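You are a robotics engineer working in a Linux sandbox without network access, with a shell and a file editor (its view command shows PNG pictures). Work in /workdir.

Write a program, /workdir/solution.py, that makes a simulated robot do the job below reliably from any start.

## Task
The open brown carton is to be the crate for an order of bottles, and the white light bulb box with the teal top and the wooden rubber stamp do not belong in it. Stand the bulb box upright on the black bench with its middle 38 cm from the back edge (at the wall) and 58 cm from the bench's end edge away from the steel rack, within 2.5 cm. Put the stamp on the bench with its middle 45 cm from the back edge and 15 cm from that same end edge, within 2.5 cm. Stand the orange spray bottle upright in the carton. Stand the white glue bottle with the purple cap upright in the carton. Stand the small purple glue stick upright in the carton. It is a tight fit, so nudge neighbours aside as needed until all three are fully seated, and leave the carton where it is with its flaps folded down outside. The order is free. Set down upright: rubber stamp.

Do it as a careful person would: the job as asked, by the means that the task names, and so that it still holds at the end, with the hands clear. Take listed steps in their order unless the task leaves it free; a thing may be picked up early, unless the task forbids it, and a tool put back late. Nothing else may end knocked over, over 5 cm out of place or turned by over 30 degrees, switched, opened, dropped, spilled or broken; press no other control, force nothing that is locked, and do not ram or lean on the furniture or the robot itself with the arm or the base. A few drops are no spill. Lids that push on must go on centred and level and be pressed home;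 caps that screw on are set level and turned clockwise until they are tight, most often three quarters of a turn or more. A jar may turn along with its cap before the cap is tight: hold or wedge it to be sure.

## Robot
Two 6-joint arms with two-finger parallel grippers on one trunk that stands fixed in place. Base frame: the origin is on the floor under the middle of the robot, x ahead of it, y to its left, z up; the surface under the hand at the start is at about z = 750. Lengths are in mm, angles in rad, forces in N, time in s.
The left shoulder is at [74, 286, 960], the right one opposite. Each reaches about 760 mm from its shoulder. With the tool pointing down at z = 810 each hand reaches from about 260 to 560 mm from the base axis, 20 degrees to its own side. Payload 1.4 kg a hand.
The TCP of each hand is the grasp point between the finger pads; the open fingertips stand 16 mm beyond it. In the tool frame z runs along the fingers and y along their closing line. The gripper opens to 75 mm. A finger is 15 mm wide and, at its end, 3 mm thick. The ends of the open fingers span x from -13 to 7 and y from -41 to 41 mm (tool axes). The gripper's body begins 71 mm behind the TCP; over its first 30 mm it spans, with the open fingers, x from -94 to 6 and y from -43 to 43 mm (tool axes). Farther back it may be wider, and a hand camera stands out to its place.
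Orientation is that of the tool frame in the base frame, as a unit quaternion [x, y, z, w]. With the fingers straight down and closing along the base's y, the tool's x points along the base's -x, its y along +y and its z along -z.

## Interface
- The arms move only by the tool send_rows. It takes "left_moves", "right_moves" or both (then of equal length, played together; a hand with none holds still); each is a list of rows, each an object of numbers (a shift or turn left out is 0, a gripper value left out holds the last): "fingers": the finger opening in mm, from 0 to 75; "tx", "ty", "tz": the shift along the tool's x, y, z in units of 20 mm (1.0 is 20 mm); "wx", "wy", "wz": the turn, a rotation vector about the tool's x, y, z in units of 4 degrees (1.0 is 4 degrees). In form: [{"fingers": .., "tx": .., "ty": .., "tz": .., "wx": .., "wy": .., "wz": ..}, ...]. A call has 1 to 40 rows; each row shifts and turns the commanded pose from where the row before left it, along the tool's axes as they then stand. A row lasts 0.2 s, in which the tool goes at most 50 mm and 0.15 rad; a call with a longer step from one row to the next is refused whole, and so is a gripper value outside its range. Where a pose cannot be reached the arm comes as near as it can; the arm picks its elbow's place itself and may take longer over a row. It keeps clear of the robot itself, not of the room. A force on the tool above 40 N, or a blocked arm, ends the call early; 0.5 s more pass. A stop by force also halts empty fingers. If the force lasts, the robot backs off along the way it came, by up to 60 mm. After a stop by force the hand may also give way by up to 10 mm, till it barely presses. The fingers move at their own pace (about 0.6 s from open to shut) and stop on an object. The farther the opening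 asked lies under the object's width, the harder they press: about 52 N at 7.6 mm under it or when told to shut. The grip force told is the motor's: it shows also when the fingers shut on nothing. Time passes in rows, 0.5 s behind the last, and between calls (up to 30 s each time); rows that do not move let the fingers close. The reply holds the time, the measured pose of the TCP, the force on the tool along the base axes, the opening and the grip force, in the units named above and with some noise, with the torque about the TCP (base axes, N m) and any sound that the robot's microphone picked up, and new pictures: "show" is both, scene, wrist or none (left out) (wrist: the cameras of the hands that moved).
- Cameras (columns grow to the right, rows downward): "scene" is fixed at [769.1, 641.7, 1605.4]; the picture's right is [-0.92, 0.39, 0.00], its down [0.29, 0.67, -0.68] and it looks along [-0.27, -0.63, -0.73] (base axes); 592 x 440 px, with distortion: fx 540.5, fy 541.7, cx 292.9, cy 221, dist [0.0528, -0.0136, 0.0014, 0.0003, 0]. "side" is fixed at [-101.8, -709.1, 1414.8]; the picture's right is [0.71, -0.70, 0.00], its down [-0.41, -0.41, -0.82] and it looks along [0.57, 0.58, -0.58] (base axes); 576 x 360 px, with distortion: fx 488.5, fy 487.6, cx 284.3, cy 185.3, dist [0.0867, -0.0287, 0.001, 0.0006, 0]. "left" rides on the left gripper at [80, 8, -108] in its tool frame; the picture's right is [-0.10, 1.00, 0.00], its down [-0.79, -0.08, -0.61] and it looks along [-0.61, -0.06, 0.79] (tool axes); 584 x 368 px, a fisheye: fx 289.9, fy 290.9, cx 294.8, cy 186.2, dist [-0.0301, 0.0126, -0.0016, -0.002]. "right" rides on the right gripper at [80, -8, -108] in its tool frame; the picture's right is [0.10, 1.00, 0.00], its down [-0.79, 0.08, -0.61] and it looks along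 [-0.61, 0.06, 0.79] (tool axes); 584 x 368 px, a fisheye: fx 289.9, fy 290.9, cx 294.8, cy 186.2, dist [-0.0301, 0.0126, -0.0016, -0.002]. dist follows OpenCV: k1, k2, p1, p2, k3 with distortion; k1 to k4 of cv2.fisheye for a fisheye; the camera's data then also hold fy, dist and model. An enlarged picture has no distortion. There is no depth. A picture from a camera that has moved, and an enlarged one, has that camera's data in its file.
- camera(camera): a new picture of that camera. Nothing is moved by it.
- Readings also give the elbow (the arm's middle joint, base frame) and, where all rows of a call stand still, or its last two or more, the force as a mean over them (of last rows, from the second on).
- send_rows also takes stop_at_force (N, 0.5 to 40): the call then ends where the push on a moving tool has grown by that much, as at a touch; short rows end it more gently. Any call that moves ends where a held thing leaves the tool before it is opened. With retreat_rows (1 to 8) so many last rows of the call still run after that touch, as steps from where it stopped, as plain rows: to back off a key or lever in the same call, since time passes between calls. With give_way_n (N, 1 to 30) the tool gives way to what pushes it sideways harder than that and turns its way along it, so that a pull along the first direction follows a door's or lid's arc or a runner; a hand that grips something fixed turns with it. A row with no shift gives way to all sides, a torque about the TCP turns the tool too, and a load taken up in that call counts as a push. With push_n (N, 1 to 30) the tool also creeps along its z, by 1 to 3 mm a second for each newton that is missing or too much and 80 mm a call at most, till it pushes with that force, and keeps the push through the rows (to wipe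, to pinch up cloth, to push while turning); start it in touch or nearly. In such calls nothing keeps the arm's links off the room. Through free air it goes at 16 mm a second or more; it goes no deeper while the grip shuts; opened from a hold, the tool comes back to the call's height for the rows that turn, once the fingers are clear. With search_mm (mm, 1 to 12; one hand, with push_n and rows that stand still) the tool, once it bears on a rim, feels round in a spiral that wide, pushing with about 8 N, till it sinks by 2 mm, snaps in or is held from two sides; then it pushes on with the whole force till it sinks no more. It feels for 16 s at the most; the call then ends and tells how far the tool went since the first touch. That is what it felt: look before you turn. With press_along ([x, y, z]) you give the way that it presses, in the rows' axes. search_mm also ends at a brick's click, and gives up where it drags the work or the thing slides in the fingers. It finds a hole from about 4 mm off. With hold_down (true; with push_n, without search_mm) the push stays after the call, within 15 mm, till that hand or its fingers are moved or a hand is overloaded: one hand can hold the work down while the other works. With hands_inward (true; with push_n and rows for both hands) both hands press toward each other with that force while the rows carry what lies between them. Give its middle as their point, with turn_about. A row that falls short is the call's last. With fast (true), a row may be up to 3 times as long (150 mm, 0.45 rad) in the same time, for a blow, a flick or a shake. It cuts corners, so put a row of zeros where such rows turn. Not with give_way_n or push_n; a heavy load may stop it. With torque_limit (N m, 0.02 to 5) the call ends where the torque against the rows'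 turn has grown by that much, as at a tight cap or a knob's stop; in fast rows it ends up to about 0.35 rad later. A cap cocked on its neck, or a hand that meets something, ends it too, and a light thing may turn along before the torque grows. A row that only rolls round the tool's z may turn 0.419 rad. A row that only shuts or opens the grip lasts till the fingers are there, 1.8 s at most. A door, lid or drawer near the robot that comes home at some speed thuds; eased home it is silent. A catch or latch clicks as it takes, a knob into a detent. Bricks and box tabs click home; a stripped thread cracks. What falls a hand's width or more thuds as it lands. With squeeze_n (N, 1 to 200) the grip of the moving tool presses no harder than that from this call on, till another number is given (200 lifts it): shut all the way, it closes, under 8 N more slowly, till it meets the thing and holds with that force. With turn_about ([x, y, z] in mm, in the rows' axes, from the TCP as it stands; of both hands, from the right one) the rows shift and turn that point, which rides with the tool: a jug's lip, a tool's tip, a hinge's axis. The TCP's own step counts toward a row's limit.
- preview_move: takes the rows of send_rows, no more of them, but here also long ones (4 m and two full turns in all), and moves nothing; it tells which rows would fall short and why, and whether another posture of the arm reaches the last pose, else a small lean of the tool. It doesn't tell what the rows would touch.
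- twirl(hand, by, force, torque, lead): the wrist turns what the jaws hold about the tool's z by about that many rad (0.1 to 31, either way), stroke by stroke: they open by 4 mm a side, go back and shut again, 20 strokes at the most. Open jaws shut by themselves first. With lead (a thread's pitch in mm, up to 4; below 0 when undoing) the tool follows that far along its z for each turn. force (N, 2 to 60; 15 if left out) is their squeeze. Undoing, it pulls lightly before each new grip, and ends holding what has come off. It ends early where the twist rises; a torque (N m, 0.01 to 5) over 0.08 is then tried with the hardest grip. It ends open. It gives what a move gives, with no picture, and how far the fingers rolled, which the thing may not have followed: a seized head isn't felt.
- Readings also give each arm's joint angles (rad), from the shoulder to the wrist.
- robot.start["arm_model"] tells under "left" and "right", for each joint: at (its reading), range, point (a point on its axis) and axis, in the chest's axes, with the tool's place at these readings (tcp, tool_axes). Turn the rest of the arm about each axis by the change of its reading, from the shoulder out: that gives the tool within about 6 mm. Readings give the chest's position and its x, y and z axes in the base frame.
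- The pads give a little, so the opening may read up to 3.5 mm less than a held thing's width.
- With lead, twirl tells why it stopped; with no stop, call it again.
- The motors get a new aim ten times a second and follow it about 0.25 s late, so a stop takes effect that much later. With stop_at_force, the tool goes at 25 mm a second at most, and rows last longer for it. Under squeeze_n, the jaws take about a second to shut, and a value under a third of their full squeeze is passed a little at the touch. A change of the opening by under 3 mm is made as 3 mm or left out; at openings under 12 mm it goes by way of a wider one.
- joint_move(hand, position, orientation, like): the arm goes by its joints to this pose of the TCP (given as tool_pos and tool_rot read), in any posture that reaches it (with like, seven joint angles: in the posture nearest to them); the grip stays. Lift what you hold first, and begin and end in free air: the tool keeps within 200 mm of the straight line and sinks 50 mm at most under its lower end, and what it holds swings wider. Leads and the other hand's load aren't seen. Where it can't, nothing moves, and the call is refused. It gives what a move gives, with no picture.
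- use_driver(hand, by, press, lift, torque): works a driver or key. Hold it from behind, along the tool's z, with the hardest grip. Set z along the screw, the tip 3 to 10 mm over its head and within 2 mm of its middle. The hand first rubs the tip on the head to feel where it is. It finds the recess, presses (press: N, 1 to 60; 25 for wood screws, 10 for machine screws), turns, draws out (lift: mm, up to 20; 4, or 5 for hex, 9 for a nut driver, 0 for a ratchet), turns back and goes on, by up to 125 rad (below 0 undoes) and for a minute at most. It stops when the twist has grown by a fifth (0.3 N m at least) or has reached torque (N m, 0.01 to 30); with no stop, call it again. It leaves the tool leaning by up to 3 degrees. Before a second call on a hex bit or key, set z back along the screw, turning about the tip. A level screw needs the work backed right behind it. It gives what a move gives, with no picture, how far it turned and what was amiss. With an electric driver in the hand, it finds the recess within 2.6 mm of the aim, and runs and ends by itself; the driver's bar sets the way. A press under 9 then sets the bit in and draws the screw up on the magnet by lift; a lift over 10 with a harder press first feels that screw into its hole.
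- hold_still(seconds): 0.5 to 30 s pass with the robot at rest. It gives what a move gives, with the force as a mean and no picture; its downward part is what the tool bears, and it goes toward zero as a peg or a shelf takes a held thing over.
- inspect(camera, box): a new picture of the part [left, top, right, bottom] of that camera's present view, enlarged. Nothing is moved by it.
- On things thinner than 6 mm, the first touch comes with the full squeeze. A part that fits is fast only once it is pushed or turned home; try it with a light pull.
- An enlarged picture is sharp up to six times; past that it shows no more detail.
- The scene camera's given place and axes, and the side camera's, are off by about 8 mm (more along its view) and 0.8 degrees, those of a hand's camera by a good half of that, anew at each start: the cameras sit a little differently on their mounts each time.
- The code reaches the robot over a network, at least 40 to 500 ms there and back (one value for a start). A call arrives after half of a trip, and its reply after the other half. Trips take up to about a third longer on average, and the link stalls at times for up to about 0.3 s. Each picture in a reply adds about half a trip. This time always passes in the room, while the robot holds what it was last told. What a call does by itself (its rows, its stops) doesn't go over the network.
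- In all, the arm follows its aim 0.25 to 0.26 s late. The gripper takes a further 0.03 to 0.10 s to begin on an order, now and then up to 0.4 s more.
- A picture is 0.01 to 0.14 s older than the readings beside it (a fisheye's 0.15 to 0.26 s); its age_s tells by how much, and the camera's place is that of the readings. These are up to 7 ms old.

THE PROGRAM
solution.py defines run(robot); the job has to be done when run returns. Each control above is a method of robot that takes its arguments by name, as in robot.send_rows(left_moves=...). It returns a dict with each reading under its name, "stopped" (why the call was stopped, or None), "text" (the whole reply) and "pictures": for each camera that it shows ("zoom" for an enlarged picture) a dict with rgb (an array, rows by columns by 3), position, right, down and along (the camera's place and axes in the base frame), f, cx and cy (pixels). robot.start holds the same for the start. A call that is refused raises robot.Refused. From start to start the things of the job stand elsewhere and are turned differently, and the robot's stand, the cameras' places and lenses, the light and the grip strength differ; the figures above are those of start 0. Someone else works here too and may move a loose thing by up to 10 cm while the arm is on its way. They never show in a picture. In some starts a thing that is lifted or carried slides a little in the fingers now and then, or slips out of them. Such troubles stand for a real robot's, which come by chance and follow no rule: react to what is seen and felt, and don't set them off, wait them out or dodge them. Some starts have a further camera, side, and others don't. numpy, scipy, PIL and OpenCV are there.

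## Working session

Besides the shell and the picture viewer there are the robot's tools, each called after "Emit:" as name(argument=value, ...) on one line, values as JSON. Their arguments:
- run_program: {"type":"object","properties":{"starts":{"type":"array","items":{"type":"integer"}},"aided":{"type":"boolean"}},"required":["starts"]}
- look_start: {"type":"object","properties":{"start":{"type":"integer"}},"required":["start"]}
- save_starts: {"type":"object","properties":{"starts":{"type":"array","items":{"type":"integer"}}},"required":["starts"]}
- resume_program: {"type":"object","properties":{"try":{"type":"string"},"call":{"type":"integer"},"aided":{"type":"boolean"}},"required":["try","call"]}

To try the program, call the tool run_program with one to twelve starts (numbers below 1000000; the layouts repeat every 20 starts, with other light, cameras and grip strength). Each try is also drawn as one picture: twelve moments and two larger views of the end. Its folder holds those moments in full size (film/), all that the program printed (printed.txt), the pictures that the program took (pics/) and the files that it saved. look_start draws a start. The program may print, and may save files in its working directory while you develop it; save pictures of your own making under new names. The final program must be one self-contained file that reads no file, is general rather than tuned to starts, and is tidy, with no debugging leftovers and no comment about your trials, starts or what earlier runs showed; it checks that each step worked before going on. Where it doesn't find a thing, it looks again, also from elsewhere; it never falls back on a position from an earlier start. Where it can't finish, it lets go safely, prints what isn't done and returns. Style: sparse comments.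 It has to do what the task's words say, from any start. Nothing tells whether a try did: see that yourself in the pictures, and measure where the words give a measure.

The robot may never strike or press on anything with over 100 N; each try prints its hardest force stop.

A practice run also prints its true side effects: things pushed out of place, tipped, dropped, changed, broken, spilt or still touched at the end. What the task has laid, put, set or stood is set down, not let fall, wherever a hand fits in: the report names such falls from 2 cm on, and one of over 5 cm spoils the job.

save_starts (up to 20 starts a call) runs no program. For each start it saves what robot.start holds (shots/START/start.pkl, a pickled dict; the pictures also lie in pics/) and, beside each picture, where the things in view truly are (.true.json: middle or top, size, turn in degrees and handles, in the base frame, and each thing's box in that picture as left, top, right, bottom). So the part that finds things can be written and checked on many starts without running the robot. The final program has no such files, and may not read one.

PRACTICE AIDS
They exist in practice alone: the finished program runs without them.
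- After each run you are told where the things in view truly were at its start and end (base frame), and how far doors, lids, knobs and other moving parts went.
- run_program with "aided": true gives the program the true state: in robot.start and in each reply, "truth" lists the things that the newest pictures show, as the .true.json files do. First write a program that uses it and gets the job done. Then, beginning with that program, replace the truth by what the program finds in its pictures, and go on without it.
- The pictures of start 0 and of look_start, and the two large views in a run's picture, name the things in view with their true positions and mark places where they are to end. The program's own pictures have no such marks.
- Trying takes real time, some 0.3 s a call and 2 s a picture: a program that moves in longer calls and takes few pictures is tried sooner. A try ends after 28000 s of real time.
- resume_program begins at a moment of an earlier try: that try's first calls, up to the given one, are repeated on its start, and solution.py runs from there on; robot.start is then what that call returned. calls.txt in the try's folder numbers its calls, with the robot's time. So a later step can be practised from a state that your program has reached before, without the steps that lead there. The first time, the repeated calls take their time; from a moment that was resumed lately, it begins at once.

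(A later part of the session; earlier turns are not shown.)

```bash
cd /workdir && cat parts/3_vision.py
```

```text
# ---------------------------------------------------------------- pictures

def grey_gains(rgb):
    """Channel gains that make the picture's commonest near-grey neutral."""
    pixels = cv2.blur(rgb, (5, 5)).astype(np.float32)[::3, ::3].reshape(-1, 3)
    logs = np.log(pixels[(pixels.mean(1) > 20) & (pixels.max(1) < 245)] + 2)
    logs -= logs.mean(1, keepdims=True)
    cast = np.zeros(3)
    for radius in (0.25, 0.15, 0.08, 0.05, 0.05):
        near = norm(logs - cast) < radius
        if near.sum() > 20:
            cast = logs[near].mean(0)
    return np.exp(-cast).astype(np.float32)


def tints(pixels):
    logs = np.log(pixels + 6)
    return logs[..., 0] - logs[..., 1], logs[..., 1] - logs[..., 2], pixels.mean(-1)


def likeness(pixels, colour):
    """How well pixels agree with a model colour, from 0 to 1."""
    red, yellow, light = tints(pixels)
    if colour == CARD:
        return (expit((red - 0.08) / 0.03) * expit((0.55 - red) / 0.06)
                * expit((yellow - 0.15) / 0.05) * expit((1.0 - yellow) / 0.15))
    if colour == ORANGE:
        return expit((red - 0.2) / 0.04) * expit((yellow - 0.7) / 0.15) * expit((light - 35) / 6)
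    if colour == WHITE:
        return expit((0.3 - np.hypot(red, yellow)) / 0.05) * expit((light - 55) / 12)
    if colour == PURPLE:
        return expit((red - 0.12) / 0.05) * expit((-yellow - 0.3) / 0.07)
    if colour == TEAL:
        return expit((-red - 0.2) / 0.04) * expit((0.12 - yellow) / 0.04)
    return (expit((red - 0.2) / 0.03) * expit((0.6 - red) / 0.05)
            * expit((yellow - 0.2) / 0.05) * expit((0.95 - yellow) / 0.08))


def cast_rays(bodies, rays):
    """Depth, colour and body of the first hit; the bodies are (solid, pose in the camera)."""
    depth = np.full(len(rays), np.inf)
    colour, owner = np.full(len(rays), NOTHING), np.full(len(rays), -1)
    for index, (solid, pose) in enumerate(bodies):
        eye, local = inverse(pose)[:3, 3], rays @ pose[:3, :3]
        for part in solid.parts:
            offset = part.centre - eye
            near = np.nonzero(offset @ offset - (local @ offset) ** 2 < part.radius ** 2)[0]
            if not len(near):
                continue
            slope = local[near] @ part.planes[:, :3].T + 1e-12
            reach = -(part.planes[:, :3] @ eye + part.planes[:, 3]) / slope
            enter = np.where(slope < 0, reach, -np.inf).max(1)
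            hit = (enter < np.where(slope > 0, reach, np.inf).min(1)) & (enter > 0) & (enter < depth[near])
            near = near[hit]
            depth[near], colour[near], owner[near] = enter[hit], part.colour, index
    return depth, colour, owner


@dataclass
class Outline:
    """Points on a body's visible outline: in its own frame, and in the picture."""
    points: np.ndarray
    pixels: np.ndarray
    normals: np.ndarray
    depth: np.ndarray
    colour: np.ndarray

    def __len__(self):
        return len(self.depth)

    def __getitem__(self, keep):
        return Outline(*[field[keep] for field in vars(self).values()])


class View:
    """One picture, with the arms' readings at that time."""

    def __init__(self, camera, picture, gains, joints, openings):
        self.camera, self.joints, self.openings = camera, joints, openings
        self.image = picture["rgb"].astype(np.float32) * gains
        self.size = np.array(self.image.shape[1::-1])
        self.focal = np.array([picture["f"], picture.get("fy", picture["f"])])
        self.middle = np.array([picture["cx"], picture["cy"]])
        self.lens, self.dist = picture.get("model"), picture.get("dist")
        self.unsteadiness = np.repeat([0.6, 0.12 * DEG] if camera in SIDES else [0.2, 0.01 * DEG], 3)
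        self.pose = None

    def distort(self, flat):
        square = (flat ** 2).sum(-1, keepdims=True)
        if self.lens == "fisheye":
            return flat * np.polyval([*self.dist[::-1], 1], square)
        if self.lens == "radial":
            k1, k2, p1, p2, k3 = self.dist
            square = np.minimum(square, 1.0)
            return (flat * (np.polyval([k3, k2, k1, 1], square) + 2 * (flat @ [p2, p1])[..., None])
                    + square * [p2, p1])
        return flat

    def project(self, points):
        if self.lens == "fisheye":
            off = norm(points[..., :2]) + 1e-9
            flat = points[..., :2] * (np.minimum(np.arctan2(off, points[..., Z]), 1.5) / off)[..., None]
        else:
            flat = points[..., :2] / np.maximum(points[..., Z:], 1e-3)
        return self.distort(flat) * self.focal + self.middle

    def rays(self, pixels):
        flat = wanted = (pixels - self.middle) / self.focal
        for _ in range(4):
            flat = flat + wanted - self.distort(flat)
        if self.lens == "fisheye":
            angle = norm(flat)[:, None] + 1e-9
            return np.hstack([flat * np.sin(angle) / angle, np.cos(angle)])
        return unit(np.hstack([flat, np.ones((len(flat), 1))]))

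    def shows(self, pixels):
        inside = ((pixels > 4) & (pixels < self.size - 5)).all(-1)
        return inside & (norm(pixels - self.middle) < self.focal[0]) if self.lens == "fisheye" else inside

    def sample(self, pixels, image=None):
        return cv2.remap(self.image if image is None else image, pixels.astype(np.float32), None,
                         cv2.INTER_LINEAR, borderMode=cv2.BORDER_REPLICATE)

    def silhouette(self, part, pose, spacing):
        corners = apply(pose, part.corners)
        ahead = unit(corners.mean(0))
        if ahead[Z] < 0.2 or (corners @ ahead).min() < 10:
            return None
        right = unit(np.cross([0, 1, 0], ahead))
        flat = corners @ np.stack([right, np.cross(ahead, right)], 1) / (corners @ ahead)[:, None]
        loop = cv2.convexHull((1000 * flat).astype(np.float32), returnPoints=False)[:, 0]
        loop = np.append(loop, loop[0])
        run = np.append(0, np.cumsum(norm(np.diff(unit(corners[loop]), axis=0)))) * self.focal[0]
        marks = np.arange(spacing / 2, run[-1], spacing)
        edge = np.searchsorted(run, marks) - 1
        along = np.diff(part.corners[loop], axis=0)[edge]
        points = part.corners[loop[edge]] + along * ((marks - run[edge]) / np.diff(run)[edge])[:, None]
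        seen = apply(pose, points)
        pixels = self.project(seen)
        tangent = self.project(apply(pose, points + 0.01 * along)) - pixels + 1e-12
        return points, pixels, unit(tangent[:, ::-1] * [1, -1]), norm(seen), np.full(len(seen), part.colour)

    def outline(self, bodies, index):
        """Where that body's colours end in this picture, if the bodies lie as given."""
        solid, pose = bodies[index]
        extent = norm(solid.high - solid.low) * self.focal[0] / norm(apply(pose, solid.centre[None])[0])
        pieces = [self.silhouette(part, pose, np.clip(extent / 40, 2, 9))
                  for part in solid.parts if part.colour != PLAIN]
        pieces = [piece for piece in pieces if piece is not None]
        if not pieces:
            return []
        line = Outline(*[np.concatenate(field) for field in zip(*pieces)])
        line = line[self.shows(line.pixels)]
        if not len(line):
            return []
        probes = line.pixels + np.array([-1.2, 1.2, 4.0])[:, None, None] * line.normals
        depth, colour, owner = [a.reshape(3, -1) for a in cast_rays(bodies, self.rays(probes.reshape(-1, 2)))]
        own = (owner[0] == index) & (colour[0] == line.colour) & (depth[0] > line.depth - 40)
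        behind = (depth[1:] > line.depth - 6).all(0) | ((owner[1] == index) & (line.colour != WHITE))
        return line[own & behind & (colour[1] != line.colour)]

    def edges(self, line, spread):
        """How far along each normal the colour truly ends, and the evidence for it."""
        reach = np.ceil(min(2.2 * np.max(spread), 45)) + 2
        steps = np.arange(-reach, reach + 0.1, 0.5)
        probes = line.pixels[:, None] + steps[:, None] * line.normals[:, None]
        across = line.normals[:, None, ::-1] * [1, -1]
        profile = sum(self.sample(probes + k * across) for k in (-1, 0, 1)) / 3
        alike = np.zeros(profile.shape[:2])
        for colour in np.unique(line.colour):
            alike[line.colour == colour] = likeness(profile[line.colour == colour], colour)
        drop = profile[:, 2:-6] - profile[:, 6:-2]
        contrast, steps = norm(drop), steps[4:-4]
        by_light = np.isin(line.colour, (WHITE, WOOD))[:, None]
        darker = np.where((line.colour == WOOD)[:, None], contrast, drop.mean(-1))
        ends = np.maximum(1 - alike[:, 8:], by_light * expit((darker - 12) / 4))
        evidence = alike[:, :-8] * ends * contrast / (contrast + 20)
        best = (evidence * np.exp(-0.2 * (steps / np.reshape(spread, (-1, 1))) ** 2)).argmax(1)
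        rows = np.arange(len(line))
        window = np.clip(best[:, None] + np.arange(-2, 3), 1, len(steps) - 2)
        peak = window[rows, contrast[rows[:, None], window].argmax(1)]
        before, at, after = (contrast[rows, peak + k] for k in (-1, 0, 1))
        fine = np.clip(0.5 * (before - after) / np.minimum(before - 2 * at + after, -1e-6), -1, 1)
        return steps[peak] + 0.5 * fine, np.clip(evidence[rows, best] / 0.35, 0, 1)

    def patches(self, colour):
        """Middles and areas of the patches of a colour."""
        mask = (likeness(cv2.blur(self.image, (3, 3)), colour) > 0.5).astype(np.uint8)
        _, _, stats, middles = cv2.connectedComponentsWithStats(mask)
        return middles[1:], stats[1:, cv2.CC_STAT_AREA]

    def match(self, bodies, index, reach):
        """How well a body's colours agree with the picture, and the shift that suits them best."""
        solid, pose = bodies[index]
        corners = self.project(apply(pose, solid.corners))
        if not self.shows(corners).any():
            return np.nan, np.zeros(2)
        step = max(1.0, np.ptp(corners, axis=0).max() / 32)
        pad = int(reach / step) + 1
        axes = [np.arange(low - (pad + 4) * step, high + (pad + 4) * step, step)
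                for low, high in zip(corners.min(0), corners.max(0))]
        wide = np.stack(np.meshgrid(*axes), -1)
        grid = wide[pad:-pad, pad:-pad]
        _, colour, owner = [a.reshape(grid.shape[:2])
                            for a in cast_rays(bodies, self.rays(grid.reshape(-1, 2)))]
        seen, shown, scores = self.sample(wide), self.shows(grid), []
        for shade in {part.colour for part in solid.parts} - {PLAIN}:
            own = ((owner == index) & (colour == shade) & shown).astype(np.float32)
            near, far = (cv2.dilate(own, np.ones((n, n), np.uint8)) for n in (3, 7))
            border = (far - near) * (colour != shade) * shown
            if own.sum() > 10 and border.any():
                template = own / own.sum() - border / border.sum()
                scores.append(cv2.matchTemplate(likeness(seen, shade), template, cv2.TM_CCORR))
        if not scores:
            return np.nan, np.zeros(2)
        _, score, _, best = cv2.minMaxLoc((np.mean(scores, 0) + np.min(scores, 0)) / 2)
        return score, (np.array(best) - pad) * step
```

```bash
cd /workdir && cat parts/4_world.py
```

```text
# ---------------------------------------------------------------- what is known of the bench

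def spread_of(across, up, tilt, spin):
    return np.array([across, across, up, tilt * DEG, tilt * DEG, spin * DEG])


STANDING, LOOSE = spread_of(8, 0.3, 0.2, 12), spread_of(10, 6, 8, 12)


def moved(value, step):
    return nudge(value, step) if value.ndim == 2 else value + step


def camera_pose(picture):
    pose = np.eye(4)
    pose[:3] = np.stack([picture[key] for key in ("right", "down", "along", "position")], 1)
    return pose


def read_joints(reply, hand):
    return np.delete(reply[f"{hand}_joint angles"], 2)


def hand_bodies(tool, opening):
    return [(PALM, tool), (HAND_CAMERA, tool)] + [
        (finger, tool @ shift(y=side * opening / 2)) for side, finger in FINGERS.items()]


def middle_of(name, pose):
    return apply(pose, SOLIDS[name].centre[None])[0]


def resting(name, rest, floor):
    """The thing turned to a resting attitude, its lowest point on the floor."""
    return shift(z=floor - apply(rest, SOLIDS[name].corners)[:, Z].min()) @ rest


class World:
    """A Kalman filter over the cameras, the arms' errors and the things' poses."""

    def __init__(self, state=(), covariance=np.zeros((0, 0))):
        self.state, self.covariance = dict(state), covariance.copy()

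    def copy(self):
        return World(self.state, self.covariance)

    def adopt(self, other):
        self.state, self.covariance = other.state, other.covariance

    def mount_cameras(self, start):
        for camera, picture in start["pictures"].items():
            if camera in SIDES:
                tool = link_poses(camera, read_joints(start, camera))[-1]
                self.add(camera, inverse(tool) @ camera_pose(picture), spread_of(3.5, 4, 0.45, 0.45))
                self.add((camera, "base"), np.eye(4), spread_of(8, 8, 0.1, 0.1))
                self.add((camera, "joints"), np.zeros(6), np.array([1, 1.2, 1.2, 3, 3, 3]) * DEG)
            else:
                self.add(camera, camera_pose(picture), spread_of(8, 8, 0.7, 0.7))

    def slot(self, key):
        return 6 * list(self.state).index(key) + np.arange(6)

    def add(self, key, value, spread):
        self.drop(key)
        self.state[key] = value
        self.covariance = np.pad(self.covariance, (0, 6))
        self.loosen(key, spread)

    def drop(self, key):
        if key in self.state:
            self.covariance = np.delete(np.delete(self.covariance, self.slot(key), 0), self.slot(key), 1)
            del self.state[key]

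    def loosen(self, key, spread):
        self.covariance[self.slot(key), self.slot(key)] += spread ** 2

    @property
    def things(self):
        return {name: self.state[name] for name in THINGS if name in self.state}

    def links(self, hand, joints):
        """True poses of the links and the tool at these readings."""
        base = self.state[hand, "base"]
        return [base @ pose for pose in link_poses(hand, joints + self.state[hand, "joints"])]

    def joints(self, hand, tool):
        """The readings at which the tool truly has this pose."""
        return joints_for(hand, inverse(self.state[hand, "base"]) @ tool) - self.state[hand, "joints"]

    def arm_bodies(self, hand, joints, opening):
        *links, tool = self.links(hand, joints)
        return list(zip((UPPER_ARM_BODY, FOREARM_BODY, WRIST_BODY), links)) + hand_bodies(tool, opening)

    def eye(self, view):
        pose = self.state[view.camera]
        if view.camera in SIDES:
            pose = self.links(view.camera, view.joints[view.camera])[-1] @ pose
        return nudge(pose, self.state.get(view, np.zeros(6)))

    def eye_slopes(self, view):
        slopes, pose = np.zeros((6, len(self.covariance))), self.eye(view)
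        for key in (view, view.camera, (view.camera, "base"), (view.camera, "joints")):
            if key in self.state:
                varied = World({**self.state, key: moved(self.state[key], 1e-4 * np.eye(6))})
                slopes[:, self.slot(key)] = between(pose, varied.eye(view)).T / 1e-4
        return slopes

    def scenery(self, view, eye):
        """The things, then the robot's parts, with their poses in the camera's frame."""
        bodies = [(SOLIDS[name], pose) for name, pose in self.things.items()]
        for hand in SIDES:
            bodies += [(solid, pose) for solid, pose in
                       self.arm_bodies(hand, view.joints[hand], view.openings[hand])
                       if hand != view.camera or solid is PALM or solid in FINGERS.values()]
        bodies += [(solid, np.eye(4)) for solid in TRUNK]
        return [(solid, inverse(eye) @ pose) for solid, pose in bodies]

    def outlines(self, view, names):
        """Each thing's outline, and the slopes of its points along their normals over the state."""
        eye, eye_slopes = self.eye(view), self.eye_slopes(view)
        bodies = self.scenery(view, eye)
        for name in names:
            line = view.outline(bodies, list(self.things).index(name))
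            if len(line) < 8:
                continue
            pose = self.state[name]
            points = apply(pose, line.points)
            probes = view.project(apply(inverse(eye), points + 0.01 * np.eye(3)[:, None]))
            slope = ((probes - line.pixels) * line.normals).sum(-1).T / 0.01
            slopes = -np.hstack([slope, np.cross(points - eye[:3, 3], slope)]) @ eye_slopes
            slopes[:, self.slot(name)] += np.hstack([slope, np.cross(points - pose[:3, 3], slope)])
            yield name, line, slopes

    def fit(self, views, names):
        """Fits the outlines of these things. Gives the share of each outline that was found."""
        for view in views:
            self.add(view, np.zeros(6), view.unsteadiness)
        prior, knowledge = dict(self.state), np.linalg.inv(self.covariance)
        change, information, shares = np.zeros(len(knowledge)), knowledge, {}
        for attempt in range(7):
            rows, settled = [], attempt > 0
            for view in views:
                for name, line, slopes in self.outlines(view, names):
                    noise = np.hypot(0.5, 0.5 * view.focal[0] / line.depth)
                    doubt = np.sqrt(((slopes @ self.covariance) * slopes).sum(1)) * 0.5 ** attempt
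                    settled &= np.median(doubt / noise) < 2
                    offset, evidence = view.edges(line, np.hypot(doubt, 2 * noise))
                    rows.append((slopes, offset + slopes @ change, noise, doubt, evidence,
                                 np.full(len(line), min(1.0, 40 / len(line))), np.full(len(line), name)))
            if not rows:
                break
            slopes, offset, noise, doubt, evidence, worth, owner = map(np.concatenate, zip(*rows))
            for narrowing in (1.5, 1.0, 0.7, 0.5, 0.35, 0.25):
                width = np.hypot(narrowing * doubt, 1.5 * noise)
                weight = worth * evidence / noise ** 2 / (1 + ((offset - slopes @ change) / width) ** 2) ** 2
                information = knowledge + (slopes.T * weight) @ slopes
                change = np.linalg.solve(information, slopes.T @ (weight * offset))
            self.state = {key: moved(value, step) for (key, value), step in zip(prior.items(), change.reshape(-1, 6))}
            found = evidence * (abs(offset - slopes @ change) < 2.5 * noise)
            shares = {name: np.average(found[owner == name], weights=worth[owner == name])
                      for name in names if worth[owner == name].sum() >= 15}
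            if settled:
                break
        self.covariance = np.linalg.inv(information)
        for view in views:
            view.pose = self.eye(view)
            self.drop(view)
        return shares

    def agreement(self, name, views):
        index = list(self.things).index(name)
        scores = [view.match(self.scenery(view, self.eye(view)), index, 1)[0] for view in views]
        return np.nanmean(scores) if np.isfinite(scores).any() else 0.0

    def in_carton(self, points):
        if "carton" not in self.state:
            return False
        local = apply(inverse(self.state["carton"]), points[..., None, :])[..., 0, :2]
        return (abs(local) < CARTON_INSIDE).all(-1)

    def floor_at(self, point):
        return BENCH_Z + CARTON_FLOOR * self.in_carton(point)

    def guesses(self, name, view, rests):
        """Scored poses at which a thing would explain a patch of its colour."""
        solid, thing, eye = SOLIDS[name], THINGS[name], self.eye(view)
        key = np.vstack([part.corners for part in solid.parts if part.colour == thing.colour])
        mark, girth = (key.min(0) + key.max(0)) / 2, np.sort(np.ptp(key, axis=0))
        bodies = self.scenery(view, eye)
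        middles, areas = view.patches(thing.colour)
        taken = cast_rays(bodies, view.rays(middles))[1] == thing.colour if len(areas) else []

        def reached(pixel, height):
            ray = eye[:3, :3] @ view.rays(pixel[None])[0]
            return eye[:3, 3] + ray * (height - eye[Z, 3]) / min(ray[Z], -1e-3)

        for middle, area, known in zip(middles, areas, taken):
            for rest in rests if area > 12 and not known else ():
                pose = resting(name, rest, BENCH_Z)
                height = apply(pose, mark[None])[0, Z]
                point = reached(middle, height)
                scale = view.focal[0] / norm(point - eye[:3, 3])
                if name == "stamp" and self.in_carton(point):
                    continue
                if not (within_reach(name, point) and 0.06 < area / (girth[1] * girth[2] * scale ** 2) < 6):
                    continue
                period = thing.period if lean(rest) < 0.1 else 360
                for yaw in np.arange(0, period, 22.5) * DEG:
                    turned = turn(Z, yaw) @ pose
                    placed = shift(*(point - apply(turned, mark[None])[0])) @ turned
                    score, slide = view.match(bodies[:1 * (name != "carton")] + [(solid, inverse(eye) @ placed)],
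                                              1 * (name != "carton"), 0.3 * girth[2] * scale + 2)
                    if score > 0.2:
                        spot = reached(middle + slide, height)
                        yield score, shift(*(spot - point) + [0, 0, self.floor_at(spot) - BENCH_Z]) @ placed

    def knob_guesses(self, views):
        """Scored poses in the carton at which a light ball stands out against the dark."""
        poses = self.state["carton"] @ shift(*combinations(np.arange(-69, 70, 3), np.arange(-33, 34, 3)), CARTON_FLOOR)
        circle, total, count = ring(0, 1)[:, :2], 0, 12
        for view in views:
            eye = self.eye(view)
            centres = apply(inverse(eye), poses[:, :3, 3] + [0, 0, KNOB_Z])
            radii = (KNOB_RADIUS * view.focal[0] / norm(centres))[:, None, None]
            rings = np.stack([view.project(centres)[:, None] + k * radii * circle for k in (0.7, 1.25)])
            depth = cast_rays(self.scenery(view, eye), view.rays(rings.reshape(-1, 2)))[0].reshape(rings.shape[:3])
            seen = (view.shows(rings) & (depth > norm(centres)[:, None])).all(0)
            inner, outer = map(view.sample, rings)
            rise = np.clip(np.log((inner.mean(-1) + 6) / (outer.mean(-1) + 6)) / 0.4, -0.5, 1)
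            total, count = total + (seen * rise * likeness(inner, WOOD)).sum(1), count + seen.sum(1)
        return [(score, pose) for score, pose in zip(total / count, poses) if score > 0.25]

    def confirm(self, name, pose, spread, views):
        """Fits one thing from a guess. Gives a score, which is zero if it isn't there, and the outcome."""
        trial = self.copy()
        trial.add(name, pose, spread)
        share = trial.fit(views, [name]).get(name, 0)
        score = share * trial.agreement(name, views)
        DEBUG and print("   guess", name, pose[:3, 3].round(), round(heading(pose) / DEG), round(lean(pose) / DEG), "share", round(share, 2), "score", round(score, 2))
        return score * (share > 0.5 and score > 0.15), trial

    def find(self, name, views, fallen=False):
        """Looks for a thing where it was, and all over these pictures."""
        blank, outcomes, tried = self.copy(), [], []
        blank.drop(name)
        if name in self.state:
            outcomes = [blank.confirm(name, self.state[name], spread, views) for spread in (STANDING, LOOSE)]
        rests = (np.eye(4), *THINGS[name].rests) if fallen else (np.eye(4),)
        guesses = [guess for view in views for guess in blank.guesses(name, view, rests)]
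        if name == "stamp":
            guesses += blank.knob_guesses(views)
        for _, pose in sorted(guesses, key=lambda guess: -guess[0]):
            steps = [between(pose, other) for other in tried]
            if len(tried) < 5 and not any(norm(step[:3]) < 20 and norm(step[3:]) < 0.6 for step in steps):
                tried.append(pose)
                outcomes.append(blank.confirm(name, pose, STANDING if lean(pose) < 0.1 else LOOSE, views))
        score, best = max(outcomes, key=lambda outcome: outcome[0], default=(0, None))
        if score:
            self.adopt(best)
        return score > 0

    def observe(self, views):
        """Takes in new pictures. Gives the things that they confirm, and those that they contradict."""
        trial = self.copy()
        shares = trial.fit(views, list(self.things))
        lost = [name for name, share in shares.items() if share < 0.5]
        DEBUG and print("   look", [view.camera for view in views], {name: round(float(share), 2) for name, share in shares.items()})
        if lost:
            trial = self.copy()
            trial.fit(views, [name for name in self.things if name not in lost])
        self.adopt(trial)
        return set(shares) - set(lost), lost

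    def stands(self, name):
        pose = self.state[name]
        return lean(pose) < 6 * DEG and abs(pose[Z, 3] - self.floor_at(pose[:3, 3])) < 7

    def stand(self, name):
        """Takes a thing that was seen nearly upright on its floor to be exactly so."""
        pose = self.state[name]
        x, y, _ = middle_of(name, pose)
        upright = shift(0, 0, self.floor_at(pose[:3, 3])) @ turn(Z, heading(pose))
        self.add(name, shift(*([x, y] - middle_of(name, upright)[:2])) @ upright, spread_of(2, 0.3, 0.2, 3))

    def bench_sight(self, view, x, y):
        """The colours at these places on the bench top, and whether they are in plain view."""
        eye = self.eye(view)
        points = apply(inverse(eye), np.stack([x, y, np.full(x.shape, BENCH_Z)], -1))
        pixels = view.project(points)
        hit = cast_rays(self.scenery(view, eye), unit(points.reshape(-1, 3)))[1].reshape(x.shape)
        return view.sample(pixels), (view.shows(pixels) & (hit == NOTHING)).astype(np.uint8)

    def edge_map(self, views, axis, across, along):
        """How clearly the colour changes at each of these places, going along a base axis."""
        total = count = 0
        grid = np.meshgrid(across, along)
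        for view in views:
            colours, seen = self.bench_sight(view, grid[axis], grid[1 - axis])
            weight = cv2.erode(seen, np.ones((3, 13), np.uint8)) * (grid[0] > self.eye(view)[axis, 3])
            change = norm(cv2.filter2D(colours, -1, np.array([[-1, -1, 0, 1, 1]]) / 2))
            total = total + weight * change / (cv2.dilate(change, np.ones((1, 21), np.uint8)) + 25)
            count = count + weight
        return total / (count + 0.5)

    def find_bench(self, views):
        """The frame at the corner between the back edge and the end edge away from the rack."""
        x, y = self.state["carton"][:2, 3]
        yaws = np.arange(-12, 12.1, 0.25) * DEG

        def lines(axis, across, along, middle):
            clarity = self.edge_map(views, axis, across, along)
            slopes = np.tan(yaws) * (1 if axis == Y else -1)
            columns = np.arange(len(across)) + np.rint(np.outer(slopes, along - middle) / 3).astype(int)[..., None]
            sums = clarity[np.arange(len(along))[:, None], np.clip(columns, 0, len(across) - 1)].sum(1)
            return sums.max(1), across[sums.argmax(1)]

        back_score, back = lines(X, np.arange(x + 200, x + 800, 3), np.arange(y - 400, y + 400, 10), y)
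        end_score, end = lines(Y, np.arange(y + 120, y + 750, 3), np.arange(x - 250, x + 400, 10), x)
        best = np.argmax(back_score + end_score)
        DEBUG and print("   bench", back[best] - x, end[best] - y, round(yaws[best] / DEG, 2), "scores", back_score[best].round(1), end_score[best].round(1))
        if min(back_score[best], end_score[best]) < 5:
            return None
        return (shift(x, y, BENCH_Z) @ turn(Z, yaws[best])
                @ shift(*np.array([back[best] - x, end[best] - y]) * np.cos(yaws[best])))

    def find_clutter(self, view, bench):
        """Low blocks over whatever else lies on the bench."""
        x, y = np.meshgrid(np.arange(25 - BENCH_DEPTH, -100, 5), np.arange(-1050, -25, 5))
        x, y = np.moveaxis(apply(bench, np.stack([x, y, 0 * x], -1))[..., :2], -1, 0)
        colours, seen = self.bench_sight(view, x, y)
        red, yellow, light = tints(cv2.blur(colours, (3, 3)))
        odd = cv2.erode(seen, np.ones((5, 5), np.uint8)) * (np.hypot(red, yellow) > 0.4) * (light > 25)
        count, labels, stats, _ = cv2.connectedComponentsWithStats(cv2.dilate(odd, np.ones((3, 3), np.uint8)))
        for label in range(1, count):
            if stats[label, cv2.CC_STAT_AREA] > 60:
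                spot = np.stack([x[labels == label], y[labels == label]], 1).astype(np.float32)
                corners = cv2.boxPoints(cv2.minAreaRect(spot))
                yield Solid(Part(PLAIN, [(*corner, BENCH_Z + z) for corner in corners for z in (0, 45)]))


def within_reach(name, point):
    """The carton stands where both arms get at it, the other things where one does."""
    reach = [norm(point[:2] - arm_base(hand)[:2]) for hand in SIDES]
    return point[X] > 100 and (max(reach) if name == "carton" else min(reach)) < 850
```

```bash
cd /workdir && cat parts/5_planning.py parts/6_arm.py
```

```text
# ---------------------------------------------------------------- planning

RANDOM = np.random.default_rng(0)
ANY_WAY = np.arange(0, 360, 15)
OPEN = 75.0
LEAVE_SPARE = 7.5
TRANSIT_GAP = 24.0
HOPELESS = 20.0
JOINT_SWEEP = np.array([500, 500, 400, 280, 220, 130])


def grips_at(height, width, azimuths, tilts, cost=0.0, ahead=0.0, back=0.0):
    azimuth, tilt = combinations(np.array(azimuths) * DEG, np.array(tilts) * DEG)
    poses = turn(Z, azimuth) @ shift(ahead, 0, height) @ pointing(0.0, tilt) @ shift(z=-back)
    return poses, np.full(len(poses), width), cost + 0.5 * (tilt - 0.4) ** 2


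# For each thing: poses of the tool in its frame, its width there, and how little the grip is liked.
GRIPS = {name: [np.concatenate(field) for field in zip(*kinds)] for name, kinds in {
    "box": [grips_at(height, 60.4, ANY_WAY[::6], range(-10, 76, 5), cost + abs(ahead) / 40, ahead)
            for height, cost in ((88, 0), (98, 0.4), (103, 1.2)) for ahead in range(-12, 13, 6)],
    "stamp": [grips_at(KNOB_Z, 2 * KNOB_RADIUS, ANY_WAY, range(-10, 66, 5), cost, back=back)
              for back, cost in ((0, 0), (4, 0.3), (7, 1.2))],
    "stick": [grips_at(height, 25, ANY_WAY, range(-16, 81, 8), cost) for height, cost in ((76, 0), (86, 0.3))],
    "glue": [grips_at(141, 29.2, ANY_WAY, range(-8, 81, 8), back=3)],
    "spray": [grips_at(209, 23.2, (0, 180), range(-20, 81, 5)),
              grips_at(149, 27, ANY_WAY, (65, 75, 85), 3.0)],
}.items()}


def opening_for(width, spare):
    return np.minimum(width + 2 * spare, OPEN)


def tightness(gap):
    return np.exp((6 - np.maximum(gap, -20)) / 2.5)


def strain(joints):
    room = joint_room(joints)
    awkward = 0.1 * (joints[..., 0] ** 2 + (joints[..., 4] - np.pi / 2) ** 2)
    return np.where(room > 0.05, np.exp((0.08 - room) / 0.06) + awkward, np.inf)


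def gap_to(bodies, solid, poses, spacing):
    """The least distance of a solid from the bodies, for each of its poses."""
    flat = poses.reshape(-1, 4, 4)
    gap, skin = np.full(len(flat), FAR), solid.skin(spacing).astype(np.float32)
    radius = norm(solid.high - solid.low) / 2
    for other, place in bodies:
        local = (inverse(place) @ flat).astype(np.float32)
        centre = apply(local, solid.centre[None])[:, 0]
        away = norm(np.maximum(0, np.maximum(other.low - centre, centre - other.high)))
        near = np.nonzero(away < radius + FAR)[0]
        for first in range(0, len(near), 300):
            some = near[first:first + 300]
            gap[some] = np.minimum(gap[some], other.distance(apply(local[some], skin)).min(-1))
    return gap.reshape(poses.shape[:-2])


def hand_gap(bodies, tools, opening):
    fingers = [gap_to(bodies, finger, tools @ shift(y=side * opening / 2), 5) for side, finger in FINGERS.items()]
    return np.min([*fingers, gap_to(bodies, PALM, tools, 10) - 1, gap_to(bodies, HAND_CAMERA, tools, 8) - 2], 0)


def slab_to(height):
    return Solid(Part(PLAIN, block((-500, 2000), (-2000, 2000), (0, height)))), np.eye(4)


def sample(costs, count):
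    """Indices of cheap entries, picked loosely so that they differ."""
    order = np.argsort(costs + 0.5 * RANDOM.exponential(size=len(costs)))[:count]
    return order[costs[order] < 2 * HOPELESS]


def along(way, start, end):
    """The steps of a way between two distances from its beginning, which it may pass."""
    way = np.vstack([-way[1] * [1, 1, 1, 0, 0, 0], way])
    run = norm(way[:, :3]) * np.sign(np.arange(len(way)) - 0.5)
    return np.stack([np.interp(np.linspace(start, end, 12), run, column) for column in way.T], 1)


def length_of(way):
    return norm(way[-1, :3])


@dataclass
class Stop:
    """Where a thing is taken or left, and the ways out from there: without it, and with it."""
    cost: float
    pose: np.ndarray
    bare: np.ndarray
    laden: np.ndarray


@dataclass
class Plan:
    cost: float
    name: str
    hand: str
    grip: np.ndarray
    width: float
    take: Stop
    leave: Stop
    parks: bool = False


class Planner:
    """Grips, ways and routes for one arm, and for the thing it is to move."""

    def __init__(self, world, hand, fixtures, name=None):
        self.world, self.hand, self.name = world, hand, name
        self.things = [(SOLIDS[other], pose) for other, pose in world.things.items() if other != name]
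        self.bodies = self.things + fixtures + [slab_to(BENCH_Z + 3)]

    def arm_gap(self, joints, opening):
        _, fore, wrist, tools = self.world.links(self.hand, joints)
        return np.min([hand_gap(self.bodies, tools, opening), gap_to(self.bodies, FOREARM_BODY, fore, 25) - 10,
                       gap_to(self.bodies, WRIST_BODY, wrist, 25) - 10], 0)

    def lifts(self, poses, height, swing, count):
        """Steps up from each pose that let the thing's top lean toward the arm at the end."""
        outward = unit((poses[..., :3, 3] - arm_base(self.hand)) * [1, 1, 0])
        part = np.linspace(0, 1, count)[:, None]
        spin = np.cross(outward, [0, 0, 1])[..., None, :] * swing * DEG * part ** 2
        return np.concatenate([np.broadcast_to(part * [0, 0, height], spin.shape), spin], -1)

    def reach_cost(self, poses, grips):
        """A first rating, by the joints alone, of holding the thing at a pose and above it."""
        height = np.where(self.world.in_carton(poses[..., :3, 3]), CARTON_RIM + 15, 45)
        raised = shift(z=height) @ nudge(poses, self.lifts(poses, 0, 12, 2)[..., 1, :])
        return sum(strain(self.world.joints(self.hand, pose @ grips)) for pose in (poses, raised))

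    def bare_way(self, tool, opening, own=()):
        """The best way out for the open hand, and its cost."""
        back, part = -tool[:3, Z], np.array([0, 0.1, 0.22, 0.36, 0.55, 0.75, 1])[:, None]
        ways = np.array([part * [*unit(way) * length, 0, 0, 0] for length in (65, 110)
                         for way in (back, back + [0, 0, 1], back + [0, 0, 9])])
        tools = nudge(tool, ways)
        joints = self.world.joints(self.hand, tools)
        gaps, own_gaps = self.arm_gap(joints, opening), hand_gap(own, tools, opening)
        costs = (strain(joints).max(1) + 0.7 * tightness(gaps.min(1)) + tightness(gaps).mean(1)
                 + tightness(own_gaps.min(1)) + tightness(np.minimum(gaps, own_gaps)[:, -1] - 12)
                 + 0.002 * norm(ways[:, -1]))
        return ways[costs.argmin()], costs.min()

    def laden_way(self, pose, grip, width):
        """The best way out with the thing in the hand, and its cost."""
        ways = np.array([self.lifts(pose, height, swing, 9) for height, swing in
                         ((50, 0), (55, 12), (145, 0), (147, 6), (150, 12), (155, 22))])
        poses, solid = nudge(pose, ways), SOLIDS[self.name]
        joints = self.world.joints(self.hand, poses @ grip)
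        gaps, own_gaps = self.arm_gap(joints, width), gap_to(self.things, solid, shift(z=10) @ poses, 6)
        own_gaps = np.where(own_gaps > own_gaps[:, :1] - 1, np.maximum(own_gaps, 10), own_gaps)
        end_gaps = np.minimum(gaps[:, -1], gap_to(self.things, solid, poses[:, -1], 6))
        costs = (strain(joints).max(1) + 0.5 * tightness(gaps.min(1)) + tightness(own_gaps.min(1))
                 + tightness(end_gaps - 12) + norm(ways[:, -1, 3:]) + 0.001 * ways[:, -1, Z])
        return ways[costs.argmin()], costs.min()

    def stop(self, pose, grip, width, spare, cost=0.0):
        bare, bare_cost = self.bare_way(pose @ grip, opening_for(width, spare), [(SOLIDS[self.name], pose)])
        laden, laden_cost = self.laden_way(pose, grip, width)
        return Stop(cost + bare_cost + laden_cost, pose, bare, laden)

    def grip_costs(self):
        """A first rating of each grip on the thing as it lies."""
        grips, widths, liking = GRIPS[self.name]
        pose, openings = self.world.state[self.name], opening_for(widths, THINGS[self.name].spare)
        costs = liking + self.reach_cost(pose, grips)
        able = np.isfinite(costs)
        costs[able] += tightness(self.arm_gap(self.world.joints(self.hand, pose @ grips[able]), openings[able]))
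        costs[able] += tightness(hand_gap([(SOLIDS[self.name], np.eye(4))], grips[able], openings[able]))
        return costs

    def likely_pairs(self, grips, widths, grip_costs, targets, target_costs, count):
        """Promising pairs of a grip and a target, with a first rating."""
        grip, target = combinations(np.nonzero(grip_costs < HOPELESS)[0], np.nonzero(target_costs < HOPELESS)[0])
        keep = sample((grip_costs[grip] + target_costs[target]) / 8, 12000)
        grip, target = grip[keep], target[keep]
        costs = grip_costs[grip] + target_costs[target] + self.reach_cost(targets[target], grips[grip])
        keep = sample(costs / 3, 600)
        grip, target = grip[keep], target[keep]
        joints = self.world.joints(self.hand, targets[target] @ grips[grip])
        costs = costs[keep] + tightness(self.arm_gap(joints, opening_for(widths[grip], LEAVE_SPARE)))
        keep = sample(costs, count)
        return grip[keep], target[keep], costs[keep]

    def transfers(self, targets, target_costs):
        grips, widths, liking = GRIPS[self.name]
        pose, takes = self.world.state[self.name], {}
        for grip, target, _ in zip(*self.likely_pairs(grips, widths, self.grip_costs(), targets, target_costs, 14)):
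            if grip not in takes:
                takes[grip] = self.stop(pose, grips[grip], widths[grip], THINGS[self.name].spare, liking[grip])
            leave = self.stop(targets[target], grips[grip], widths[grip], LEAVE_SPARE, target_costs[target])
            yield Plan(takes[grip].cost + leave.cost, self.name, self.hand, grips[grip], widths[grip],
                       takes[grip], leave)

    def leaves(self, grip, width, targets, target_costs):
        for target in self.likely_pairs(grip[None], np.array([width]), np.zeros(1), targets, target_costs, 12)[1]:
            yield self.stop(targets[target], grip, width, LEAVE_SPARE, target_costs[target])

    def onward_costs(self, poses, targets, target_costs):
        """A first rating of moving the thing between each of these poses and the best of the targets."""
        grips, widths, liking = GRIPS[self.name]
        grip, _, costs = self.likely_pairs(grips, widths, liking, targets, target_costs, 40)
        return (self.reach_cost(poses[:, None], grips[grip]) + costs).min(1, initial=np.inf)

    def transit_gap(self, joints, opening, grip):
        gap = self.arm_gap(joints, opening)
        if grip is None:
            return gap
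        poses = self.world.links(self.hand, joints)[-1] @ inverse(grip)
        return np.minimum(gap, gap_to(self.bodies, SOLIDS[self.name], poses, 10))

    def route(self, start, goal, opening, grip=None):
        """Joint angles to pass through on a clear way, or None."""
        ends = np.array([start, goal])
        end_gaps = self.transit_gap(ends, opening, grip)
        end_places = link_poses(self.hand, ends)[-1][:, :3, 3]

        def clear(a, b):
            joints = np.linspace(a, b, int(norm((b - a) * JOINT_SWEEP) / 15) + 2)
            away = norm(link_poses(self.hand, joints)[-1][:, None, :3, 3] - end_places)
            needed = np.minimum((end_gaps - 3 + 0.12 * away).min(1), TRANSIT_GAP)
            return (self.transit_gap(joints, opening, grip) >= needed).all()

        if clear(start, goal):
            return ends
        for scatter in (0.2, 0.4):
            detours = RANDOM.normal([0, -0.6, -0.3, 0, 0, 0], [1, 0.7, 0.7, 0.8, 0.6, 0.8], (300, 6))
            stops = start + RANDOM.uniform(-0.1, 1.1, (300, 1)) * (goal - start) + scatter * detours
            stops = stops[joint_room(stops) > 0.1]
            nodes = np.vstack([ends, stops[self.transit_gap(stops, opening, grip) > TRANSIT_GAP + 3]])
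            lengths, passed = norm((nodes[:, None] - nodes) * JOINT_SWEEP) + 60, set()
            for _ in range(120):
                before = dijkstra(lengths, indices=1, return_predecessors=True)[1]
                if before[0] < 0:
                    break
                path = [0]
                while path[-1] != 1:
                    path.append(before[path[-1]])
                for a, b in zip(path, path[1:]):
                    if (a, b) not in passed and not clear(nodes[a], nodes[b]):
                        lengths[a, b] = lengths[b, a] = np.inf
                        break
                    passed.add((a, b))
                else:
                    return nodes[path]
        return None

    def viewpoints(self, point):
        """Joint angles at which the hand's camera has this point in plain view."""
        offset = point - arm_base(self.hand)
        azimuth, tilt, roll, distance = RANDOM.uniform([-0.8, 0, -1.2, 230], [0.8, 1.1, 1.2, 620], (2500, 4)).T
        tools = pointing(np.arctan2(offset[Y], offset[X]) + azimuth, tilt) @ turn(Z, roll)
        sight = self.world.state[self.hand][:3, 3] + distance[:, None] * [-0.35, 0, 0.94]
        tools[:, :3, 3] = point - apply(tools, sight[:, None])[:, 0]
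        joints = self.world.joints(self.hand, tools)
        joints = joints[(joint_room(joints) > 0.12) & (tools[:, X, 3] > 200)]
        return joints[self.arm_gap(joints, OPEN) > TRANSIT_GAP + 3]


def footprints(name, poses):
    """How far the part of a thing that is inside the carton extends in each direction."""
    corners = SOLIDS[name].corners
    return (apply(poses, corners[corners[:, Z] < CARTON_RIM])[..., :2] @ ring(0, 1)[:, :2].T).max(-2)


def crowding(these, those):
    return tightness((-these[:, None] - np.roll(those, 12, -1)).max(-1) - 1).astype(np.float32)


def carton_slots(world, name):
    """Upright poses in the carton, with their footprints and how tight they are."""
    carton, yaws = world.state["carton"], ANY_WAY[:1] if name == "stick" else ANY_WAY[:12]
    u, v, yaw = combinations(np.arange(-68, 69, 4), np.arange(-32, 33, 4), yaws * DEG)
    poses = shift(u, v, CARTON_FLOOR) @ turn(Z, yaw)
    extents = footprints(name, poses)
    costs = tightness(np.tile(CARTON_INSIDE, 2) - extents[:, ::6]).sum(1)
    for other, pose in world.things.items():
        if other not in (name, "carton") and world.in_carton(middle_of(other, pose)):
            costs += crowding(extents, footprints(other, inverse(carton) @ pose[None]))[:, 0]
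    keep = sample(costs, 450 if name == "stick" else 250)
    return carton @ poses[keep], extents[keep], costs[keep]


def turned(poses, costs, yaws):
    """Each pose at each of these further turns about its upright axis."""
    return (poses[:, None] @ turn(Z, yaws * DEG)).reshape(-1, 4, 4), np.repeat(costs, len(yaws))


def packing_targets(world, name, later):
    """Poses in the carton, rated also by the room they leave for the bottles that come later."""
    poses, extents, costs = carton_slots(world, name)
    ahead, before = np.zeros((len(poses), 1), np.float32), None
    for other in later:
        slots, other_extents, other_costs = carton_slots(world, other)
        both, source = turned(slots, other_costs, ANY_WAY[::12])[0], world.state[other][None]
        reach = np.min([Planner(world, hand, [], other).onward_costs(both, source, np.zeros(1)) for hand in SIDES], 0)
        other_costs = other_costs + np.minimum(reach.reshape(-1, 2).min(1), 4)
        mutual = 0 if before is None else crowding(before, other_extents)
        ahead = (ahead[..., None] + mutual).min(1, initial=np.inf) + crowding(extents, other_extents) + other_costs
        ahead, before = ahead.astype(np.float32), other_extents
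    ahead = ahead.min(1, initial=1e6)
    return turned(poses, costs + ahead - ahead.min(initial=1e6), ANY_WAY if name == "stick" else ANY_WAY[::12])


def parking_targets(world, name, bench, clutter):
    """Upright poses on bare bench, away from the other things and from the goals."""
    spots = bench @ shift(*combinations(np.arange(90 - BENCH_DEPTH, -300, 30), np.arange(-950, -80, 30)))
    others = [(SOLIDS[other], pose) for other, pose in world.things.items() if other != name]
    goals = [(SOLIDS[other], bench @ goal) for other, goal in GOALS.items() if other != name]
    gaps = gap_to(others + goals + clutter + [(RACK, bench)], ELBOW_ROOM, spots, 15)
    spots, gaps = spots[gaps > 0], gaps[gaps > 0]
    costs = (FAR - gaps) / 40 + norm(spots[:, :3, 3] - world.state[name][:3, 3]) / 600
    return turned(spots, costs, ANY_WAY[::2])


# ---------------------------------------------------------------- moving a soft arm

FRICTION = np.array([0.28, 0.55, 0.6, 0.38, 0.42, 0.36]) * DEG
STIFFNESS = np.array([80e3, 80e3, 80e3, 10e3, 10e3, 10e3])
ROW_KEYS = ("tx", "ty", "tz", "wx", "wy", "wz")
ROW_UNITS = np.repeat([20, 4 * DEG], 3)


class Arm:
    """Steers the joint readings to their aims, allowing for friction and for the load."""

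    def __init__(self, robot, hand):
        self.robot, self.hand = robot, hand
        self.joints, self.opening = read_joints(robot.start, hand), robot.start[f"{hand}_grip_width"]
        self.aim = self.command = self.joints
        self.bias, self.drag = np.zeros(6), np.zeros(6)
        self.weight, self.balance = 0.0, np.zeros(3)

    def lead(self, joints):
        """How far the command has to lie beyond these readings."""
        tools = link_poses(self.hand, joints + 1e-4 * np.eye(7, 6))[-1]
        heights = apply(tools, self.balance[None])[:, 0, Z]
        return self.bias + FRICTION * self.drag + self.weight * (heights[:6] - heights[6]) / 1e-4 / STIFFNESS

    def rows(self, commands):
        for command in commands:
            for count in itertools.count(1):
                tools = link_poses(self.hand, np.linspace(self.command, command, count + 1))[-1]
                steps = between(np.eye(4), inverse(tools[:-1]) @ tools[1:])
                if norm(steps[:, :3]).max() < 48 and norm(steps[:, 3:]).max() < 0.145:
                    break
            self.command = command
            yield from (dict(zip(ROW_KEYS, map(float, step / ROW_UNITS))) for step in steps)

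    def send(self, rows, **options):
        for first in range(0, len(rows), 38):
            reply = self.robot.send_rows(**{f"{self.hand}_moves": rows[first:first + 38] + [{}]}, **options)
            self.joints, self.opening = read_joints(reply, self.hand), reply[f"{self.hand}_grip_width"]
            if reply["stopped"] or "out of reach" in reply["text"]:
                DEBUG and print("   STOP", reply["text"])
                self.weight *= self.opening > 10
                self.aim, self.command = self.joints, self.joints + self.lead(self.joints)
                raise Trouble(reply["stopped"] or "a pose was out of reach")

    def play(self, aims):
        commands, before = [], self.joints
        for aim in aims:
            self.drag = np.clip(self.drag + (aim - before) / (0.1 * DEG), -1, 1)
            commands.append(np.clip(aim + self.lead(aim), JOINT_LOW - 0.02, JOINT_HIGH))
            before = aim
        self.aim = aims[-1]
        self.send(list(self.rows(commands)))

    def follow(self, path, pace, learn=0.5):
        """Goes through these joint angles at about that many mm a row, easing in and out."""
        if not np.isfinite(path).all():
            raise Trouble("a pose was out of reach")
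        path = np.vstack([self.joints, path])
        run = np.append(0, np.cumsum(norm(np.diff(path, axis=0) * JOINT_SWEEP)))
        time = np.linspace(0, 1, int(1.5 * run[-1] / pace) + 3)[1:]
        self.play(np.stack([np.interp(run[-1] * time ** 2 * (3 - 2 * time), run, angles) for angles in path.T], 1))
        self.bias = np.clip(self.bias + learn * np.clip(self.aim - self.joints, -DEG, DEG), -2 * DEG, 2 * DEG)

    def miss(self):
        """From where the thing in the hand, or the empty tool, is to where it should be."""
        tools = link_poses(self.hand, np.array([self.joints, self.aim]))[-1]
        return np.diff(apply(tools, self.balance[None])[:, 0], axis=0)[0]

    def settle(self, within, tries=3):
        for _ in range(tries):
            if norm(self.miss() * [1, 1, 0.6]) > within:
                self.follow(self.aim, 20, learn=0.7)

    def bear(self, weight):
        """Takes up a load, or lets the bench have it, without moving."""
        commands, old = [], self.weight
        for self.weight in np.linspace(old, weight, int(abs(weight - old)) + 2)[1:]:
            commands.append(self.aim + self.lead(self.aim))
        self.send(list(self.rows(commands)))

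    def set_fingers(self, *openings, **options):
        self.send([{"fingers": float(opening)} for opening in openings] + [{}], **options)
```

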